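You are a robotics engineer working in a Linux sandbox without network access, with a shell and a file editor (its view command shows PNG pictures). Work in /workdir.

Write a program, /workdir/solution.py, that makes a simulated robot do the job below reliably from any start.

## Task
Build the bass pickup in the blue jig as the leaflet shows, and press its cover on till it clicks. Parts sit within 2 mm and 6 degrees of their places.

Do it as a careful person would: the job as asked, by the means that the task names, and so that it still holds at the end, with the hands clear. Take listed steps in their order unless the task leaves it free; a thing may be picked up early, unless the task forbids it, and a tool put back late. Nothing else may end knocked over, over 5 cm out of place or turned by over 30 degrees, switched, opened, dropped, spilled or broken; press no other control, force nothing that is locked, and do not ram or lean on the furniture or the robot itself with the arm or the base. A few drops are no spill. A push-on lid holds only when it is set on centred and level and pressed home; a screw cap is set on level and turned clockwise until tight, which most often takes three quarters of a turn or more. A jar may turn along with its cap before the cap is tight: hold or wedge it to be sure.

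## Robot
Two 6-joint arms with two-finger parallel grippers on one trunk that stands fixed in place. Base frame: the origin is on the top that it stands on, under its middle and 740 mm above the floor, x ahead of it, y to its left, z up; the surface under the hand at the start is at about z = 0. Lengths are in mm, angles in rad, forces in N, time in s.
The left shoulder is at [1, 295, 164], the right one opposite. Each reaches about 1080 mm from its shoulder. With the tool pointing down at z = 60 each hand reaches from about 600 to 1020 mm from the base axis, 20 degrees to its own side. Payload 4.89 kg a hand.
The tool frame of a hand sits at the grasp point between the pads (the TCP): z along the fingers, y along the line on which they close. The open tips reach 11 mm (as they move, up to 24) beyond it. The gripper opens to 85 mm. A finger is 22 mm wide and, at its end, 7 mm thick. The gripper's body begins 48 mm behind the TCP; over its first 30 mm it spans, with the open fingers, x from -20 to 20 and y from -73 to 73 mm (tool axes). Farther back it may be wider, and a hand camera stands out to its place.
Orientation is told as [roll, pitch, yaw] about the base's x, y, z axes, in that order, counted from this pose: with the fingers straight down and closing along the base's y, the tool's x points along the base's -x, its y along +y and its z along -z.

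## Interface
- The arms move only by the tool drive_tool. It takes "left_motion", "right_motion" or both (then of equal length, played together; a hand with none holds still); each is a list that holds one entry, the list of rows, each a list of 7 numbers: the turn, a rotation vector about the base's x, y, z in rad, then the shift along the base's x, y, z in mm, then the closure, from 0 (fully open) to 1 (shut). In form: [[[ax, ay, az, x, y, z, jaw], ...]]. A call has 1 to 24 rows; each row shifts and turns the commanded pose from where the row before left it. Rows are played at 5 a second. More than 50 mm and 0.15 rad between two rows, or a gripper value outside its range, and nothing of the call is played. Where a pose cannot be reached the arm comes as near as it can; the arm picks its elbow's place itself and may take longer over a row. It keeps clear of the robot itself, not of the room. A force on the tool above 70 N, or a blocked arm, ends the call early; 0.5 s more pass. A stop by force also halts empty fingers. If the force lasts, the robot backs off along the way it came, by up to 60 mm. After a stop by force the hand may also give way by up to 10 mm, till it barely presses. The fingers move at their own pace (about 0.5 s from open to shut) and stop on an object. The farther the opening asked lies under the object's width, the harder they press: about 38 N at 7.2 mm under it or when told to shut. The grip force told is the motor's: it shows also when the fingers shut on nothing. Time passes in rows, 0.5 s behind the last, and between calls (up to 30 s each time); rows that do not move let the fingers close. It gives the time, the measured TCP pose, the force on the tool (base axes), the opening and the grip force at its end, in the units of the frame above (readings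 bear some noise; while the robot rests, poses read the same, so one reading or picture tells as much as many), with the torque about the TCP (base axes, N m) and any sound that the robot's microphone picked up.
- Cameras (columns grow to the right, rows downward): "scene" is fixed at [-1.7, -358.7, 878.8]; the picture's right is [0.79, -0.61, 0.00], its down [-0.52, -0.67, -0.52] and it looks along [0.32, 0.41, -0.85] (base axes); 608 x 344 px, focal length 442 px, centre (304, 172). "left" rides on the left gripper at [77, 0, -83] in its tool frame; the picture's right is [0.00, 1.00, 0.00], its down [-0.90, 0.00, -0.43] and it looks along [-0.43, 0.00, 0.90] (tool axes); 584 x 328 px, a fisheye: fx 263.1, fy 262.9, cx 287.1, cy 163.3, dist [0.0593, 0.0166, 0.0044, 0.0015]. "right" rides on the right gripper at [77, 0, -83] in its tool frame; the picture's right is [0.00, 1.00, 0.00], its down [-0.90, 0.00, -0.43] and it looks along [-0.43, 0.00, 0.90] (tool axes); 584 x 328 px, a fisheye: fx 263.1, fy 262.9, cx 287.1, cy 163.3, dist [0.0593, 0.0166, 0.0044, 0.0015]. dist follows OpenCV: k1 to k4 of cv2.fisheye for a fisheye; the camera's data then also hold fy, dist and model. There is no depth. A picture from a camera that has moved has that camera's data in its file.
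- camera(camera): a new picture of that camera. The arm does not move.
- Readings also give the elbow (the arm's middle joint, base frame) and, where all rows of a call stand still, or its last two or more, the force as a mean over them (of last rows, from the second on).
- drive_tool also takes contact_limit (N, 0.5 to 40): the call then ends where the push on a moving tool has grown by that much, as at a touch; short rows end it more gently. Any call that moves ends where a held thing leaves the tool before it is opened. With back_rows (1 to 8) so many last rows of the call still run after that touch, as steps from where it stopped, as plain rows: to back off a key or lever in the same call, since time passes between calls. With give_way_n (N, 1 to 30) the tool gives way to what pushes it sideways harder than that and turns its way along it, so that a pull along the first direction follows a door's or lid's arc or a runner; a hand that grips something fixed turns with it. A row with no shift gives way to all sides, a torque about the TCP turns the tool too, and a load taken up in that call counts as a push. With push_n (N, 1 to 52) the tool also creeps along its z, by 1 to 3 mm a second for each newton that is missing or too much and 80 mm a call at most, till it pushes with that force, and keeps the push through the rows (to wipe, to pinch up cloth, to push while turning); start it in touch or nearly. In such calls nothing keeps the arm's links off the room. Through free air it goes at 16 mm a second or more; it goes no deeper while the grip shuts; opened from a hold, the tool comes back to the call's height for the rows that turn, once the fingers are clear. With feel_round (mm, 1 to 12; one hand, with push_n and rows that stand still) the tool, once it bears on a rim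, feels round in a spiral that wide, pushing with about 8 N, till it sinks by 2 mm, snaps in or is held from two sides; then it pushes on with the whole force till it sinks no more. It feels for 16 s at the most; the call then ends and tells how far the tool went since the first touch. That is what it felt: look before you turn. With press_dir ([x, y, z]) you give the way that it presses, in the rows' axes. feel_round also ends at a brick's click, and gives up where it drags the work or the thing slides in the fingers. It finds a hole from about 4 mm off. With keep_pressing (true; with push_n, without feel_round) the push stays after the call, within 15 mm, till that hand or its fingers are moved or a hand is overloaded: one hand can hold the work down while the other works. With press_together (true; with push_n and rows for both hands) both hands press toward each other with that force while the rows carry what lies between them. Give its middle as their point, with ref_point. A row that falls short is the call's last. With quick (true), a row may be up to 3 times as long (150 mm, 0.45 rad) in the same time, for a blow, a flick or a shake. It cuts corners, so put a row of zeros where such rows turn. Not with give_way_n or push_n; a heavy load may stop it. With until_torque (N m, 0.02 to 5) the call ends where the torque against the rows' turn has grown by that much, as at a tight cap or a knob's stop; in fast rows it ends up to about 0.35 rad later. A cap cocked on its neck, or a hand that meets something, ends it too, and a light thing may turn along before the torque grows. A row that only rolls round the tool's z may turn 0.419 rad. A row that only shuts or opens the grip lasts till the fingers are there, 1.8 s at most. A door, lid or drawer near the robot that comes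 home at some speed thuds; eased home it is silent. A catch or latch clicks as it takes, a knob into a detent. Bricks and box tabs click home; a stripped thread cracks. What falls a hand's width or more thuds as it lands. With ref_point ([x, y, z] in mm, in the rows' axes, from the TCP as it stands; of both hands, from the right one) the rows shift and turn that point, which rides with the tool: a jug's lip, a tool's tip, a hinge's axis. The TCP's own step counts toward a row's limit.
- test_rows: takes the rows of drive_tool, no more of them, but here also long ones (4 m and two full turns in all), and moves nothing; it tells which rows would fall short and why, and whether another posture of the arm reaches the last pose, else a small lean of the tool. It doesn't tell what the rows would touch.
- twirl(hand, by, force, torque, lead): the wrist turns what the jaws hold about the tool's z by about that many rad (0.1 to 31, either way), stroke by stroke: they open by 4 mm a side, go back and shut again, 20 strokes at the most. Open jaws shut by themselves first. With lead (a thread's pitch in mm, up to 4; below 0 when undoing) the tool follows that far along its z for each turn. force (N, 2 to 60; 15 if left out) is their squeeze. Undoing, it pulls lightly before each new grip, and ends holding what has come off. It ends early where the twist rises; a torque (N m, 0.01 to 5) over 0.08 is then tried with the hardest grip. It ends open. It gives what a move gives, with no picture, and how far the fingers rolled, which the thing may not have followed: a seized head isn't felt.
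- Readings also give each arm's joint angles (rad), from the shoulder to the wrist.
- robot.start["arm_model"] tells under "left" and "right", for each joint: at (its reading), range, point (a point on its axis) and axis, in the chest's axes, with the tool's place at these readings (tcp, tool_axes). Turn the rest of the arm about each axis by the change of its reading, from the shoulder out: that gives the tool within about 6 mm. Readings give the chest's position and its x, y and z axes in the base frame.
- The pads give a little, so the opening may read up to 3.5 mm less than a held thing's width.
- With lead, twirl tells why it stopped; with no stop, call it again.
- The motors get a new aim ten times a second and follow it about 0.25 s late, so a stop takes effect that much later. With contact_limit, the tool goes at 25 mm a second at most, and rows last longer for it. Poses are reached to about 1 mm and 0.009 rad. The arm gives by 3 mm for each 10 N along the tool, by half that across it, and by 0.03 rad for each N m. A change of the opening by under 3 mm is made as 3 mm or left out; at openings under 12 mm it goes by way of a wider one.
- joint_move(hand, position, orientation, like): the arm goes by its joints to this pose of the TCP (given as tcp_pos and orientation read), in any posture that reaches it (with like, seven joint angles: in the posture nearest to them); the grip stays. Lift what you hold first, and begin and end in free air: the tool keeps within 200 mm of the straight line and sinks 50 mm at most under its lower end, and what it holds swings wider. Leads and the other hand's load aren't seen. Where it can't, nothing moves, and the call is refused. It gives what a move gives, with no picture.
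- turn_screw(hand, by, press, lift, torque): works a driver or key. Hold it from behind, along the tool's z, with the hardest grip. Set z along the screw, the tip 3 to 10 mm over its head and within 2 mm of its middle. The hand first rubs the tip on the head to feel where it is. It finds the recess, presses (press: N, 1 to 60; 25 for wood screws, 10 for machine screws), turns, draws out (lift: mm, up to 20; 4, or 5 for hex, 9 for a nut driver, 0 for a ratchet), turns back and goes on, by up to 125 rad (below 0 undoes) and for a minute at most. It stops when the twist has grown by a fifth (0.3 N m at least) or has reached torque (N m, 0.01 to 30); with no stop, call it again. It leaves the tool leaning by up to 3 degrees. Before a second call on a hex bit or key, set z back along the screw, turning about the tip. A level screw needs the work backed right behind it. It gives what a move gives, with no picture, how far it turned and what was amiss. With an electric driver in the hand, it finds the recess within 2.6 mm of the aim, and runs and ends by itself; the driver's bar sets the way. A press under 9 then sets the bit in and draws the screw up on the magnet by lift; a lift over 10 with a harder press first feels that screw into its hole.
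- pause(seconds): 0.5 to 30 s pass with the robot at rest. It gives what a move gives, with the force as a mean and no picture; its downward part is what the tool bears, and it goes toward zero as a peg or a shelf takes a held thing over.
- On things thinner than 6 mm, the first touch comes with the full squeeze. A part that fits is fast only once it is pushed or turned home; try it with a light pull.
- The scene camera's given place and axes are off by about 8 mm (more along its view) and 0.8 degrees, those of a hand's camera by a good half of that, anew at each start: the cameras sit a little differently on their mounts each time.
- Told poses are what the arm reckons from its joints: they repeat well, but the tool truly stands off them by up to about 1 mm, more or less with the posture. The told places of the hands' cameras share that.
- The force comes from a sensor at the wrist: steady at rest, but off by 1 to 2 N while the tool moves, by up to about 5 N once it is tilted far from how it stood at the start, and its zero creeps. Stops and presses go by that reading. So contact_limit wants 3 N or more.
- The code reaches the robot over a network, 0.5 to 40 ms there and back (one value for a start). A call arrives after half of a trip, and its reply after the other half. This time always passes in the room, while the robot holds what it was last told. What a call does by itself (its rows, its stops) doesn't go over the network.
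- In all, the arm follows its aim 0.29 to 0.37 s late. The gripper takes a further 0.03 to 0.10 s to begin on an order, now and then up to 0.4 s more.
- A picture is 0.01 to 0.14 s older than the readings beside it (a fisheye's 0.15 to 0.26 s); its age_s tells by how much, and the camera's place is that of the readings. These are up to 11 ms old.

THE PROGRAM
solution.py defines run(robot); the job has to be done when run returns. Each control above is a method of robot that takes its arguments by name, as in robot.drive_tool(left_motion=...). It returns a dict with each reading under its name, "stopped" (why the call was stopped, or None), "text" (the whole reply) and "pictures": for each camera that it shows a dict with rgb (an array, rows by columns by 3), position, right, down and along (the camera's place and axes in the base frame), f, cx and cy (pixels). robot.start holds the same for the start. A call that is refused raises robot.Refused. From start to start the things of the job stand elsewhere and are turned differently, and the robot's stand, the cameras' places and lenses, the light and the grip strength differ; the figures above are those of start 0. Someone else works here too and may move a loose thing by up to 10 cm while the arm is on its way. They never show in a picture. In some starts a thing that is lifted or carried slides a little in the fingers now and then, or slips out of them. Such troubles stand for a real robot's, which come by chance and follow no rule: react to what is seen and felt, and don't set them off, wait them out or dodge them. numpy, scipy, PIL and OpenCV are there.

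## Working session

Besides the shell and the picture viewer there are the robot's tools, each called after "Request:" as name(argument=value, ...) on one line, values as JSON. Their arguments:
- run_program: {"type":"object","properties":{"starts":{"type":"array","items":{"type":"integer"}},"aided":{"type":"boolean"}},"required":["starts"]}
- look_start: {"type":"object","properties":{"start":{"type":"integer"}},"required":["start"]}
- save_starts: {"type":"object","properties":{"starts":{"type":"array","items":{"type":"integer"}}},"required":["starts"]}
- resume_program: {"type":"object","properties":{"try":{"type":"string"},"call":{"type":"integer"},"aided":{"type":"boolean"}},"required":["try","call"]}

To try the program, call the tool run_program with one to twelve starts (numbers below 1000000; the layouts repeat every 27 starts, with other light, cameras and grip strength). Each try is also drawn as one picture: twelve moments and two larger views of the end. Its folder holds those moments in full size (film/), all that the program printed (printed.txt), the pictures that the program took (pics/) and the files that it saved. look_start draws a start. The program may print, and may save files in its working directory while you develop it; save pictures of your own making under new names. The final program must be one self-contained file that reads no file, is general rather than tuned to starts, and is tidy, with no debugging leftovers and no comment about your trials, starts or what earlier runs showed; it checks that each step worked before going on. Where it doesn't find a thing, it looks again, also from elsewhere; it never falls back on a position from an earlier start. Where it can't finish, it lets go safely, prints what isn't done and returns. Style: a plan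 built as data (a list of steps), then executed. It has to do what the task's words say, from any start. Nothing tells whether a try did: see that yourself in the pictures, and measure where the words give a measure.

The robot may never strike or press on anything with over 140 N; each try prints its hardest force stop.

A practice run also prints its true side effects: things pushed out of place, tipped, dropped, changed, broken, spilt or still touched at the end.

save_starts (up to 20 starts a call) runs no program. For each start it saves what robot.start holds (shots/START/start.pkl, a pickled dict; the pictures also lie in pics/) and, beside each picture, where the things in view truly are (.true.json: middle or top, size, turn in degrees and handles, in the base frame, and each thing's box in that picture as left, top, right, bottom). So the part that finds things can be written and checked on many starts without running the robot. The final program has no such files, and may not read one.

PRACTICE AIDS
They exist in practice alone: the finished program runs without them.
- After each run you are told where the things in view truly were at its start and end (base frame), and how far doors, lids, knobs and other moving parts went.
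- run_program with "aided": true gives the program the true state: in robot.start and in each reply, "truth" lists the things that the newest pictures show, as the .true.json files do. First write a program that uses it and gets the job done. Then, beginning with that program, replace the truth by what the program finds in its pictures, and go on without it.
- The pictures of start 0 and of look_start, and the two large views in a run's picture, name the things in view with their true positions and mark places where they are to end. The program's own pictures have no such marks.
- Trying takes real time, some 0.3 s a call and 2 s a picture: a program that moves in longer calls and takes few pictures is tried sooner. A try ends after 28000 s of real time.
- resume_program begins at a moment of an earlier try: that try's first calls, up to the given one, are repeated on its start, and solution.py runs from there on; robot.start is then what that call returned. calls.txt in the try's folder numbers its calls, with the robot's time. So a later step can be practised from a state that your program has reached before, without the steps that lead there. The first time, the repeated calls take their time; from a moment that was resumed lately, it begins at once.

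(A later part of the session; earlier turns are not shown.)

```bash
cd /workdir && wc -l src/*.py && cat src/1_shapes.py src/2_vision.py
```

```text
   337 src/1_shapes.py
   406 src/2_vision.py
   275 src/3_motion.py
   256 src/4_finding.py
   115 src/5_grips.py
   241 src/6_scout.py
   424 src/7_job.py
    30 src/8_plan.py
  2084 total
"""Build the bass pickup in its blue jig, in the order of the leaflet, and click its cover on.

Parts are found by fitting their drawings to the edges in the hand cameras' pictures. PLAN, at the
end of this file, lists the steps; each is carried out and checked before the next one begins.

Lengths are in mm and angles in rad. A frame is a 4 x 4 matrix; a pose is the six numbers x, y, z,
roll, pitch, yaw. A part's frame lies in the middle of its underside, x along it and z up. A hand's
frame lies at the TCP with z up the fingers, y along their closing line and the camera toward -x.
"""
import contextlib
import copy
import functools
import itertools
import re
from collections import namedtuple
from dataclasses import dataclass

import cv2
import numpy as np
from numpy.linalg import inv, norm
from scipy import ndimage
from scipy.spatial.transform import Rotation


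class Trouble(Exception):
    """Something did not work out; the step that met it may look again and retry."""


class Stuck(Exception):
    """The job cannot go on."""


# ---------------------------------------------------------------- frames

def frame(x=0.0, y=0.0, z=0.0, roll=0.0, pitch=0.0, yaw=0.0):
    result = np.eye(4)
    result[:3, :3] = Rotation.from_euler("xyz", [roll, pitch, yaw]).as_matrix()
    result[:3, 3] = x, y, z
    return result


def wrap(angle, period=2 * np.pi):
    return (angle + period / 2) % period - period / 2


def pose_of(matrix, near_yaw=0.0):
    roll, pitch, yaw = Rotation.from_matrix(matrix[:3, :3]).as_euler("xyz")
    return np.r_[matrix[:3, 3], roll, pitch, near_yaw + wrap(yaw - near_yaw)]


def yaw_of(matrix):
    return np.arctan2(matrix[1, 0], matrix[0, 0])


def tilt_of(matrix):
    return np.arccos(np.clip(matrix[2, 2], -1, 1))


def levelled(matrix, z=0.0):
    return frame(*matrix[:2, 3], z, yaw=yaw_of(matrix))


def apply(matrix, points):
    """Points (n, 3) carried by one frame or by a stack of frames."""
    return np.asarray(points, float) @ np.swapaxes(matrix[..., :3, :3], -1, -2) + matrix[..., None, :3, 3]


def spot(matrix, point):
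    return apply(matrix, [point])[0]


def nudge(step):
    """The frame (or stack of frames) of a shift and a rotation vector."""
    step = np.asarray(step, float)
    result = np.zeros(step.shape[:-1] + (4, 4))
    result[..., :3, :3] = Rotation.from_rotvec(step[..., 3:]).as_matrix()
    result[..., :3, 3] = step[..., :3]
    result[..., 3, 3] = 1
    return result


def step_between(first, second):
    """The shift and rotation vector that lead from one frame to another, in the first one's axes."""
    change = inv(first) @ second
    return np.r_[change[:3, 3], Rotation.from_matrix(change[:3, :3]).as_rotvec()]


def unit(vectors):
    return vectors / (norm(vectors, axis=-1, keepdims=True) + 1e-12)


def raised(pose, by):
    return pose + [0, 0, by, 0, 0, 0]


# ---------------------------------------------------------------- drawings of the things

TRAY_TOP, RACK_TOP, BLOCK_TOP = 8.0, 12.5, 14.5
PLATE_SEAT, PLATE_THICK, SPACER_THICK, MAGNET_THICK, COIL_THICK, COVER_HIGH = 28.4, 1.8, 6.5, 6.1, 12.7, 22.0
PIN_X, PIN_TOP, PIN_RADIUS, ROW_Y, POLE_PITCH = 51.0, 20.5, 1.3, 12.5, 18.0
POLE_RADIUS, POLE_LONG, POLE_BEVEL = 4.75, 19.0, 0.7
POLE_XS = POLE_PITCH * np.arange(-2, 3)
SIDES = (-1, 1)
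RACK_HOLES = np.array([(x, -205 + 32 * k) for x in (-105, -65) for k in range(-2, 3)], float)


def box(x, y, z):
    """A box from its three spans, each a pair of ends or half a width."""
    return np.array([(-span, span) if np.isscalar(span) else sorted(span) for span in (x, y, z)], float).T


def samples(points, directions):
    """Rows of a point, the edge's direction there and a weight: the samples of one edge err alike,
    so that many count for little more than a few."""
    return np.c_[points, directions, np.full(len(points), 1 / (0.25 + 0.12 * len(points)))]


def line(start, end, spacing=2.5, trim=1.5):
    start, end = np.array(start, float), np.array(end, float)
    length = norm(end - start)
    along = (end - start) / length
    steps = np.linspace(trim, length - trim, max(2, round(length / spacing)))
    return samples(start + steps[:, None] * along, np.tile(along, (len(steps), 1)))


def rim(solid, z, spacing=2.5, trim=1.5):
    (x0, y0, _), (x1, y1, _) = solid
    corners = [(x0, y0, z), (x1, y0, z), (x1, y1, z), (x0, y1, z)]
    return np.vstack([line(corners[k - 1], corners[k], spacing, trim) for k in range(4)])


def ring(x, y, z, radius, count, arc=(0, 2 * np.pi)):
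    turn = arc[0] + (np.arange(count) + 0.5) * (arc[1] - arc[0]) / count
    outward = np.c_[np.cos(turn), np.sin(turn), np.zeros(count)]
    return samples((x, y, z) + radius * outward, np.cross((0, 0, 1), outward))


@dataclass(eq=False)
class Shape:
    name: str
    boxes: list             # what it fills, to tell what it hides and what would touch it
    edges: list = ()        # samples of the edges that show in a picture
    face: list = ()         # lines on its top that show its own colour
    holes: list = ()        # the mouths of its holes for pole pieces
    round: bool = False     # a cylinder about z, whose edges are drawn as seen from +x and above
    kind: object = None     # the usual drawing of the same part

    def __post_init__(self):
        self.boxes, self.kind = np.array(self.boxes), self.kind or self
        self.edges = np.vstack(self.edges) if len(self.edges) else np.zeros((0, 7))
        self.face = np.vstack(self.face)[:, :3] if len(self.face) else np.zeros((0, 3))
        self.low, self.high = self.boxes[:, 0].min(0), self.boxes[:, 1].max(0)


def draw_jig():
    base, pad, top = box(85.1, 50.1, (0, 20)), box(49.9, 18.7, (20, 26.7)), 32.5
    boxes, edges = [base, pad], [rim(base, 20, 3.5, 3), rim(base, 0, 5, 3), rim(pad, pad[1, 2], 4)]
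    for end in SIDES:
        boxes.append(box((63.3 * end, 67.7 * end), 34.6, (20, top)))
        edges += [line((63.3 * end, -30.1, z), (63.3 * end, 30.1, z)) for z in (20.5, top)]
        edges.append(line((67.7 * end, -34.6, top), (67.7 * end, 34.6, top), 4))
        for side in SIDES:
            boxes.append(box((40.6 * end, 63.3 * end), (30.1 * side, 34.6 * side), (20, top)))
            edges += [line((40.6 * end, y * side, z), (63.3 * end, y * side, z), 3)
                      for y in (30.1, 34.6) for z in (20.2, top)]
    return Shape("jig", boxes, edges, [rim(box(77, 43, 0), 20, 12)])


def draw_plate():
    sheet = box(62, 29, (0, PLATE_THICK))
    pins = [box(PIN_RADIUS, PIN_RADIUS, (0, PIN_TOP)) + (PIN_X * end, ROW_Y * side, 0) for end in SIDES for side in SIDES]
    return Shape("baseplate", [sheet] + pins, [rim(sheet, PLATE_THICK, 2, 3)],
                 [rim(box(42, y, 0), PLATE_THICK, 8) for y in (8, 22)])


def draw_spacer():
    top = SPACER_THICK
    whole, slot = box(57, 12, (0, top)), box(44.6, 6.5, (0, top))
    boxes = [box(57, (6.5 * side, 12 * side), (0, top)) for side in SIDES]
    boxes += [box((44.6 * end, 57 * end), 12, (0, top)) for end in SIDES]
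    edges = [rim(whole, top), rim(whole, 0, 4), rim(slot, top), rim(slot, 0, 4)]
    edges += [ring(PIN_X * end, 0, top, 1.7, 10) for end in SIDES]
    return Shape("spacer", boxes, edges, [rim(box(47, 9.2, 0), top, 5)])


def draw_magnet():
    top = MAGNET_THICK
    return Shape("magnet", [box(44, 6, (0, top))], [rim(box(44, 5.8, 0), top, 1.7)], [rim(box(40, 2, 0), top, 5)])


def draw_coil():
    top = COIL_THICK
    whole = box(57, 12, (0, top))
    edges = [rim(whole, top)] + [ring(x, 0, top, 4.8, 16) for x in POLE_XS]
    edges += [ring(PIN_X * end, 0, top, 1.55, 8) for end in SIDES]
    return Shape("coil", [whole], edges, [rim(box(46, 8.5, 0), top, 5)], [(x, 0, top) for x in POLE_XS])


def draw_cover():
    whole = box(61.2, 28.3, (0, COVER_HIGH))
    edges = [rim(whole, COVER_HIGH), rim(whole, 0, 4)]
    edges += [ring(x, ROW_Y * side, COVER_HIGH, 5.45, 12) for x in POLE_XS for side in SIDES]
    return Shape("cover", [whole], edges, [rim(box(50, y, 0), COVER_HIGH, 8) for y in (2, 23)])


def draw_tumbled(shape):
    """A flat part with the edges that show when it leans or stands on its side."""
    edges, (x, y, top) = [shape.edges], shape.high
    if shape in (MAGNET, COIL):
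        edges.append(shape.edges * [1, 1, -1, 1, 1, 1, 1] + [0, 0, top, 0, 0, 0, 0])
    if shape in (MAGNET, SPACER, COVER):
        edges += [line((x * end, y * side, 0), (x * end, y * side, top), 1.5, 1) for end in SIDES for side in SIDES]
    return Shape(shape.name, shape.boxes, edges, [shape.face], kind=shape)


def draw_pole(outline_only=False):
    """Unlike the other parts, a pole piece has its frame in its very middle."""
    half, radius, bevel = POLE_LONG / 2, POLE_RADIUS, POLE_BEVEL
    top = (8, (np.pi - 1.1, np.pi + 1.1)) if outline_only else (20,)
    edges = [ring(0, 0, half - bevel / 2, radius - bevel / 2, *top),
             ring(0, 0, bevel / 2 - half, radius - bevel / 2, 8, (-1.3, 1.3))]
    edges += [line((0, radius * side, -half), (0, radius * side, half), 2.2, 2) for side in SIDES]
    return Shape("pole piece", [box(radius, radius, half)], edges, [ring(0, 0, half, 2, 6)], round=True)


def draw_trays():
    """Both trays, in the bench's frame: midway between them, x away from the robot."""
    trays = [box(135, (120 * side, 290 * side), (-1, TRAY_TOP)) for side in SIDES]
    rack = box((-122, -48), (-284, -126), (0, RACK_TOP))
    edges = [rim(tray, z, 6, 4) for tray in trays for z in (0, TRAY_TOP)]
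    edges += [rim(rack, z, 6, 4) for z in (TRAY_TOP, RACK_TOP)]
    edges += [ring(x, y, RACK_TOP, 5.0, 12) for x, y in RACK_HOLES]
    return Shape("trays", trays + [rack], edges, holes=[(x, y, RACK_TOP) for x, y in RACK_HOLES])


JIG, PLATE, SPACER, MAGNET = draw_jig(), draw_plate(), draw_spacer(), draw_magnet()
COIL, COVER, POLE, TRAYS = draw_coil(), draw_cover(), draw_pole(), draw_trays()
POLE_OUTLINE = draw_pole(outline_only=True)
TUMBLED = {shape: draw_tumbled(shape) for shape in (PLATE, SPACER, MAGNET, COIL, COVER)}

# What stands round the trays, in the bench's frame: the wall, its shelf on brackets, the cabinet, the leaflet.
BRACKETS = [box((x, 385), (y - 10, y + 10), (z, 545)) for y in (-419, 243) for x, z in ((280, 480), (340, 410))]
FURNITURE = Shape("furniture", [box((385, 500), 1200, (0, 1200)), box((140, 500), 1200, (545, 640)), *BRACKETS,
                                box((-600, 115), (-1200, -690), (0, 290))])
LEAFLET = Shape("leaflet", [box((0, 200), 214, (0, 320))])
LEAFLET_FRAME = frame(x=132, pitch=0.5)
BENCH_TOP = Shape("bench", [box(2000, 2000, (-50, 0))])
TRUNK = Shape("trunk", [box((-100, 70), 50, (0, 135))])
ARM_FOOT = Shape("arm's foot", [box(x, y, (0, 90)) for x, y in ((76, 30), (58, 58), (30, 76))])


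@dataclass(eq=False)
class Thing:
    shape: Shape
    frame: np.ndarray
    views: list = ()        # close pictures of it where it is now

    @property
    def position(self):
        return self.frame[:3, 3]


def width_of(shape):
    return shape.high[1] - shape.low[1]


def tip_reach(opening):
    """How far the finger tips stand beyond the TCP."""
    return np.interp(opening, [17, 25, 34, 51, 68, 85], [24.4, 24.2, 23.4, 20.9, 16.8, 11.0])


def finger_boxes(opening):
    half, tip = opening / 2, -tip_reach(opening)
    sections = [(11, (half, half + 7.2), (tip, tip + 38)),
                (8, (half + 7, half + 11), (tip + 10, tip + 38)),
                (8, (half + 7, half + 16), (tip + 24, tip + 38)),
                (20, (max(half - 10, 6), half + 24), (tip + 38, tip + 52)),
                (20, (6, half + 36), (tip + 52, 48)),
                (20, (0, half + 36), (48, 60))]
    return [box(x, np.array(y) * side, z) for x, y, z in sections for side in SIDES]


@functools.cache
def swept_tips(width, opening):
    """Points on the finger tips, both at an opening and shut to a width."""
    points = skin(finger_boxes(width)[:2] + finger_boxes(opening)[:2], 4)
    return points[points[:, 2] < 0]


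@functools.cache
def hand_skin(opening):
    """Points on a hand, its camera and its wrist."""
    fingers = finger_boxes(opening)
    body = [box(20, 64 + opening / 9, (48, 90)), box(40, 42, (78, 150)), box((-104, -40), 24, (70, 120))]
    return np.vstack([skin(fingers[:2], 4), skin(fingers[2:6], 7), skin(fingers[6:] + body, 14),
                      skin([box(42, 42, (150, 280))], 30)])


def skin(boxes, spacing):
    """Points spread over the faces of boxes."""
    points = []
    for low, high in boxes:
        ticks = [np.linspace(a, b, int(np.ceil((b - a) / spacing)) + 1) for a, b in zip(low, high)]
        grid = np.stack(np.meshgrid(*ticks), -1).reshape(-1, 3)
        points.append(grid[((grid == low) | (grid == high)).any(1)])
    return np.vstack(points)


def gaps(points, things, limit=30.0):
    """For each point the distance to the nearest thing, below zero inside one, `limit` at most."""
    result = np.full(len(points), limit)
    for thing in things:
        local = apply(inv(thing.frame), points)
        near = np.flatnonzero(((local > thing.shape.low - limit) & (local < thing.shape.high + limit)).all(1))
        if len(near):
            low, high = thing.shape.boxes[:, 0], thing.shape.boxes[:, 1]
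            out = np.maximum(low - local[near, None], local[near, None] - high)
            distance = norm(np.maximum(out, 0), axis=2) + np.minimum(out.max(2), 0)
            result[near] = np.minimum(result[near], distance.min(1))
    return result


def hidden(points, eye, things):
    """Which points lie behind one of the things, seen from the eye."""
    result = np.zeros(len(points), bool)
    for thing in things:
        back = inv(thing.frame)
        start = apply(back, points)[:, None]
        way = spot(back, eye) - start
        way[abs(way) < 1e-9] = 1e-9
        first = (thing.shape.boxes[:, 0] + 0.2 - start) / way
        second = (thing.shape.boxes[:, 1] - 0.2 - start) / way
        enter, leave = np.minimum(first, second).max(2), np.maximum(first, second).min(2)
        result |= ((enter < leave) & (leave > 0) & (enter < 1)).any(1)
    return result


# ---------------------------------------------------------------- pictures

def camera_frame(picture):
    result = np.eye(4)
    axes = np.array([picture["right"], picture["down"], picture["along"]], float).T
    result[:3, :3] = Rotation.from_matrix(axes).as_matrix()
    result[:3, 3] = picture["position"]
    return result


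def tint_of(picture):
    """The colour cast of a camera, from the greys in one of its pictures."""
    logs = np.log(cv2.GaussianBlur(np.asarray(picture["rgb"], np.float32), (0, 0), 1) + 1).reshape(-1, 3)
    logs = logs[(logs.min(1) > 3.5) & (logs.max(1) < 5.5)]
    casts, tint = logs - logs.mean(1, keepdims=True), np.zeros(3, np.float32)
    for radius in (0.25, 0.1, 0.06):
        tint = np.median(np.vstack([[tint], casts[norm(casts - tint, axis=1) < radius]]), 0)
< truncated lines 365-467 >
...4 * side * normal[::-1] * [-1, 1]) for side in SIDES]
                cv2.line(known, *ends, (normal[0] ** 2 - normal[1] ** 2, 2 * normal[0] * normal[1]), 3, shift=4)
        edges = self.edge_map(0) * (1 - cv2.dilate(blind, np.ones((5, 5))))[..., None]
        result = copy.copy(self)
        result.edge_maps = {0: edges * ((unit(edges) * known).sum(2, keepdims=True) < 0.7)}
        return result


def edge_map(rgb):
    """For each pixel an edge's doubled direction, of length 1 for a clear edge and 0 for none."""
    image = cv2.GaussianBlur(np.log(rgb + 25), (0, 0), 0.8)
    across, down = (cv2.Sobel(image, -1, dx, 1 - dx, scale=1 / 8) for dx in (1, 0))
    doubled = np.dstack([(across ** 2 - down ** 2).sum(2), 2 * (across * down).sum(2)])
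    return doubled / (norm(doubled, axis=2, keepdims=True) + 0.035 ** 2)


def facing(shape, frames, eye):
    """The frames of a round shape turned about its axis, and end for end, to face the eye."""
    if not shape.round:
        return frames
    toward = eye - frames[..., :3, 3]
    axis = frames[..., :3, 2] * np.sign((frames[..., :3, 2] * toward).sum(-1, keepdims=True))
    side = unit(np.cross(axis, toward))
    result = frames.copy()
    result[..., :3, :3] = np.stack([np.cross(side, axis), side, axis], -1)
    return result


def trace(view, frames, edges):
    """Edge samples as points in space, as pixels and as unit normals in the picture."""
    points = apply(frames, edges[:, :3])
    pixels = view.project(points)
    along = unit(view.project(apply(frames, edges[:, :3] + 0.1 * edges[:, 3:6])) - pixels)
    return points, pixels, along[..., ::-1] * [-1, 1]


def visible_edges(thing, view, others):
    place = facing(thing.shape, thing.frame, view.eye)
    screens = [other for other in others if other is not thing] + ([] if thing.shape.round else [thing])
    points = apply(place, thing.shape.edges[:, :3])
    shown = view.shows(points, screens)
    if view.outlines_only:
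        shown &= ~hidden(2 * points - view.eye, view.eye, [thing])
    return thing.shape.edges[shown], place


def find_edges(view, pixels, normals, reach):
    """How far along each normal the picture's edge lies, and how clear it is (0 to 1)."""
    offsets = np.arange(-reach - 1, reach + 1.01, 0.25)
    along = normals[:, ::-1] * [-1, 1]
    profile = np.mean([view.sample((pixels + side * along)[:, None] + normals[:, None] * offsets[:, None],
                                   how=cv2.INTER_CUBIC) for side in (-1.2, 0, 1.2)], 0)
    slope, offsets = norm(profile[:, 6:] - profile[:, :-6], axis=2) / 1.5, offsets[3:-3]
    peaks = (slope[:, 1:-1] >= slope[:, :-2]) & (slope[:, 1:-1] > slope[:, 2:])
    merit = peaks * slope[:, 1:-1] * np.exp(-0.5 * (offsets[1:-1] / reach) ** 2)
    best, rows = merit.argmax(1) + 1, np.arange(len(pixels))
    before, top, after = (slope[rows, best + k] for k in (-1, 0, 1))
    fine = np.clip(0.5 * (before - after) / np.minimum(before - 2 * top + after, -1e-6), -1, 1)
    level = top / (norm(profile[rows, best + 3], axis=1) + 60)
    return offsets[best] + 0.25 * fine, np.clip((level - 0.015) / 0.035, 0, 1) * (merit.max(1) > 0)


def crowded(pixels, normals, all_pixels, all_normals):
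    """Which samples have a parallel edge so near that the two blur into one."""
    apart = all_pixels[None] - pixels[:, None]
    across = abs((apart * normals[:, None]).sum(2))
    parallel = abs(normals @ all_normals.T) > 0.96
    return (parallel & (across > 0.5) & (across < 2.4) & (norm(apart, axis=2) < 7)).any(1)


def measure(group, view, others, reach):
    """Compare the drawings of things with a picture: points, their misses in pixels, weights and
    the change of each miss with a shift of its point."""
    traced = []
    for thing in group:
        edges, place = visible_edges(thing, view, [*group, *others])
        traced.append((*trace(view, place, edges), edges[:, 6]))
    points, pixels, normals, shares = (np.concatenate(column) for column in zip(*traced))
    if not len(points):
        return points, np.zeros(0), np.zeros(0), points
    miss, weight = find_edges(view, pixels, normals, reach)
    weight = weight * shares * np.where(crowded(pixels, normals, pixels, normals), 0.3, 1)
    slopes = np.stack([((view.project(points + 0.01 * axis) - pixels) * normals).sum(1) / 0.01
                       for axis in np.eye(3)], 1)
    return points, miss, weight, slopes


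def levers(place, points, slopes):
    """How the misses change as the points are nudged in the axes of a frame."""
    return np.hstack([slopes @ place[:3, :3], np.cross(points - place[:3, 3], slopes) @ place[:3, :3]])


def trust(miss, weight, reach):
    return weight / (1 + (miss / max(0.4, reach / 4)) ** 2)


def fit(group, views, spread, others=(), reaches=(2.5, 2, 1.5, 1.25, 1.25), expected=None):
    """Move things, as one piece, onto the edges in the pictures. `spread` tells how far the first
    may lie from where it is expected, along and about its own axes."""
    lead = group[0]
    expected = lead.frame if expected is None else expected
    stiffness = 1 / np.array(spread, float) ** 2
    for reach in reaches:
        matrix, vector = np.diag(stiffness), stiffness * step_between(lead.frame, expected)
        for view in views:
            points, miss, weight, slopes = measure(group, view, others, reach)
            rows = levers(lead.frame, points, slopes)
            weighted = rows.T * trust(miss, weight, reach)
            matrix, vector = matrix + weighted @ rows, vector + weighted @ miss
        shift(group, lead.frame @ nudge(np.linalg.solve(matrix, vector)))


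def shift(group, new_frame):
    """Put the first thing of a group at a new frame and take the others along."""
    change = new_frame @ inv(group[0].frame)
    for thing in group:
        thing.frame = change @ thing.frame


def agreement(group, views, others=(), within=1.0):
    """The share of the visible edges of things that the pictures bear out to within some pixels, on
    their poorer way: lengthwise or crosswise."""
    found, count = np.zeros(2), np.zeros(2)
    for thing, view in itertools.product(group, views):
        edges, place = visible_edges(thing, view, others)
        if len(edges):
            _, pixels, normals = trace(view, place, edges)
            miss, weight = find_edges(view, pixels, normals, within + 0.5)
            parallel = edge_support(view, pixels[None], normals[None], 0)[0] > 0.1
            found += ((abs(miss) < within) * np.minimum(2 * weight, 1) * parallel) @ edges[:, 3:5] ** 2
            count += (edges[:, 3:5] ** 2).sum(0)
    return (found / np.maximum(count, 0.25 * (group[0].shape.edges[:, 3:5] ** 2).sum(0))).min()


def edge_support(view, pixels, normals, blur):
    doubled = view.sample(pixels, view.edge_map(blur))
    return (doubled[..., 0] * (normals[..., 0] ** 2 - normals[..., 1] ** 2)
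            + doubled[..., 1] * 2 * normals[..., 0] * normals[..., 1])


def support(thing, frames, views, others, blur, most=120):
    """For each of many frames near a thing's own, how well its edges would lie on the pictures'."""
    total = np.zeros(len(frames))
    for view in views:
        edges, _ = visible_edges(thing, view, others)
        if len(edges):
            picked = edges[np.linspace(0, len(edges) - 1, min(most, len(edges))).astype(int)]
            _, pixels, normals = trace(view, facing(thing.shape, frames, view.eye), picked)
            total += edge_support(view, pixels, normals, blur) @ picked[:, 6] * len(edges) / len(picked)
    return total


def home_in(thing, views, spread, others=(), rounds=4, tries=700):
    """Search round a thing's frame, ever more narrowly, for the one that the pictures support best."""
    random = np.random.default_rng(0)
    spread = np.array(spread, float)
    middle, scatter = np.zeros(6), np.diag(spread ** 2)
    for blur in np.geomspace(2.0, 0.7, rounds).round(1):
        steps = random.multivariate_normal(middle, scatter, tries)
        steps[0] = middle
        merit = support(thing, thing.frame @ nudge(steps), views, others, blur)
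        best = steps[np.argsort(-merit)[:tries // 35]]
        middle = best[0]
        scatter = (best - middle).T @ (best - middle) / len(best) + np.diag((0.04 * spread) ** 2)
    thing.frame = thing.frame @ nudge(middle)


def calibrate(arm, views, targets, others, reaches):
    """Find how the camera truly sits on its mount, from views of things that stand on the bench."""
    stiffness = 1 / np.r_[[8, 8, 8, 0.02, 0.02, 0.02], np.tile([20, 20, 0.01, 1e-5, 1e-5, 0.1], len(targets)),
                          np.tile([0.3, 0.3, 0.3, 0.0012, 0.0012, 0.0012], len(views))] ** 2
    for reach in reaches:
        state = np.concatenate([step_between(np.eye(4), arm.mount), np.zeros(6 * len(targets))]
                               + [step_between(np.eye(4), view.slack) for view in views])
        matrix, vector = np.diag(stiffness), -stiffness * state
        for (k, view), (j, target) in itertools.product(enumerate(views), enumerate(targets)):
            points, miss, weight, slopes = measure([target], view, [*targets, *others], reach)
            rows = np.zeros((len(points), len(state) // 6, 6))
            rows[:, 0] = -levers(view.frame, points, slopes)
            rows[:, 1 + j] = levers(target.frame, points, slopes)
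            rows[:, 1 + len(targets) + k] = rows[:, 0] * (reach <= 4)
            rows = rows.reshape(len(points), len(state))
            weighted = rows.T * trust(miss, weight, reach)
            matrix, vector = matrix + weighted @ rows, vector + weighted @ miss
        steps = iter(nudge(np.linalg.solve(matrix, vector).reshape(-1, 6)))
        arm.mount = arm.mount @ next(steps)
        for target in targets:
            target.frame = target.frame @ next(steps)
        for view in views:
            view.slack = view.slack @ next(steps)


class Chart:
    """A level grid, onto which pictures are laid to search them at a true scale."""

    def __init__(self, middle, half, cell):
        self.xs, self.ys = (np.arange(-h, h + cell / 2, cell) + m for m, h in zip(middle, half))
        self.cell = cell

    def points(self, z):
        x, y = np.meshgrid(self.xs, self.ys, indexing="ij")
        return np.dstack([x, y, np.full(x.shape, float(z))])

    def lay(self, view, z, things=()):
        """The picture as it would look from straight above, and where it tells anything."""
        points = self.points(z)
        coarse = points[::4, ::4]
        clear = view.shows(coarse.reshape(-1, 3), things).reshape(coarse.shape[:2])
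        clear = np.kron(ndimage.binary_erosion(clear, border_value=1), np.ones((4, 4), bool))
        return view.sample(view.project(points), how=cv2.INTER_CUBIC).clip(0, 255), clear[:len(self.xs), :len(self.ys)]

    def stamp(self, points, values, size):
        """A square kernel with values put at level offsets from its middle."""
        half = int(size / self.cell) + 2
        kernel = np.zeros((2 * half + 1, 2 * half + 1), np.float32)
        cells = np.round(points[:, :2] / self.cell).astype(int) + half
        np.add.at(kernel, tuple(cells.T), values)
        return kernel

    def peaks(self, merit, least, apart, most):
        """The cells of the highest separate peaks."""
        tops = (merit == ndimage.maximum_filter(merit, 2 * int(apart / self.cell) + 1)) & (merit > least)
        return sorted(zip(*np.nonzero(tops)), key=lambda cell: -merit[cell])[:most]


def slide(image, kernel):
    return cv2.filter2D(image, -1, kernel, borderType=cv2.BORDER_CONSTANT)


def match_outline(shape, view, chart, foot):
    """The likeliest level frames of a shape in one picture, by its top edges. Those that run
    crosswise count as much as those that run lengthwise, however few they are."""
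    top = np.bincount(np.round(shape.edges[:, 2]).astype(int)).argmax()
    edges = shape.edges[abs(shape.edges[:, 2] - top) < 1]
    weights = (edges[:, 3:5] ** 2 / (edges[:, 3:5] ** 2).sum(0)).mean(1)
    image, clear = chart.lay(view, foot + top)
    clear = clear & view.sample(view.project(chart.points(foot + top)), view.edge_map(0)).any(2)
    doubled = cv2.GaussianBlur(edge_map(image) * clear[..., None], (0, 0), 1.0)
    size, yaws, merits = norm(edges[:, :2], axis=1).max(), np.arange(0, np.pi, 0.06), []
    for yaw in yaws:
        points = apply(frame(yaw=yaw), edges[:, :3])
        turn = 2 * (np.arctan2(edges[:, 4], edges[:, 3]) + yaw)
        merits.append(slide(doubled[..., 0], chart.stamp(points, np.cos(turn) * weights, size))
                      - slide(doubled[..., 1], chart.stamp(points, np.sin(turn) * weights, size)))
    merit, best = np.max(merits, 0), np.argmax(merits, 0)
    return [(merit[i, j], frame(chart.xs[i], chart.ys[j], foot, yaw=yaws[best[i, j]]))
            for i, j in chart.peaks(merit, 0.2, 10, 8)]


def find_trays(views):
    """The bench's frame, roughly, from where the pictures show two wooden trays; else None."""
    chart = Chart((380, 0), (330, 750), 5)
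    wood, seen = 0, 0
    for view in views:
        image, clear = chart.lay(view, TRAY_TOP)
        red, green, blue = np.moveaxis(np.log(image + 5), 2, 0)
        warm = red - blue - np.percentile((red - blue)[clear], 35) if clear.any() else red * 0
        wood = wood + clear * ((warm > 0.35) & (green - blue > 0.45 * (red - blue)))
        seen = seen + clear
    vote = (np.minimum(1.5 * wood / np.maximum(seen, 1), 1) - 0.3 * (seen > 0)).astype(np.float32)
    grid = Chart((0, 0), (160, 315), 5).points(TRAY_TOP - 1).reshape(-1, 3)
    gap = gaps(grid, [Thing(TRAYS, np.eye(4))])
    values = np.where(gap < 0, 1.0, np.where(gap < 25, -1.0, 0.0)) / (gap < 0).sum()
    merit = slide(vote, chart.stamp(grid, values, 320))
    merit[chart.xs < 220] = 0
    for i, j in chart.peaks(merit, 0.25, 100, 1):
        return frame(chart.xs[i], chart.ys[j])
    return None


def find_blue_jig(views, chart, screens):
    """The jig's frame, give or take half a turn, from where the pictures show its blue; else None."""
    views = [view.blueness() for view in views]
    blue, seen = 0, 0
    for image, clear in (chart.lay(view, 15, screens) for view in views):
        blue, seen = blue + clear * (image[..., 0] / 127.5 - 1), seen + clear
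    vote = (blue / np.maximum(seen, 1)).astype(np.float32)
    grid = Chart((0, 0), (110, 75), chart.cell).points(0).reshape(-1, 3)
    out = (abs(grid[:, :2]) - JIG.high[:2]).max(1)
    margin, around = (out < -2) & (out > -18), (out > 6) & (out < 22)
    values, yaws = (margin / margin.sum() - around / around.sum()) / 2, np.arange(0, np.pi, 0.06)
    merits = [slide(vote, chart.stamp(apply(frame(yaw=yaw), grid), values, 140)) for yaw in yaws]
    for i, j in chart.peaks(np.max(merits, 0), 0.72, 100, 1):
        jig = Thing(JIG, frame(chart.xs[i], chart.ys[j], yaw=yaws[np.argmax(merits, 0)[i, j]]))
        fit([jig], views, (8, 8, 0.01, 1e-5, 1e-5, 0.08), screens, (12, 8, 6, 4, 3))
        return jig.frame
    return None
```

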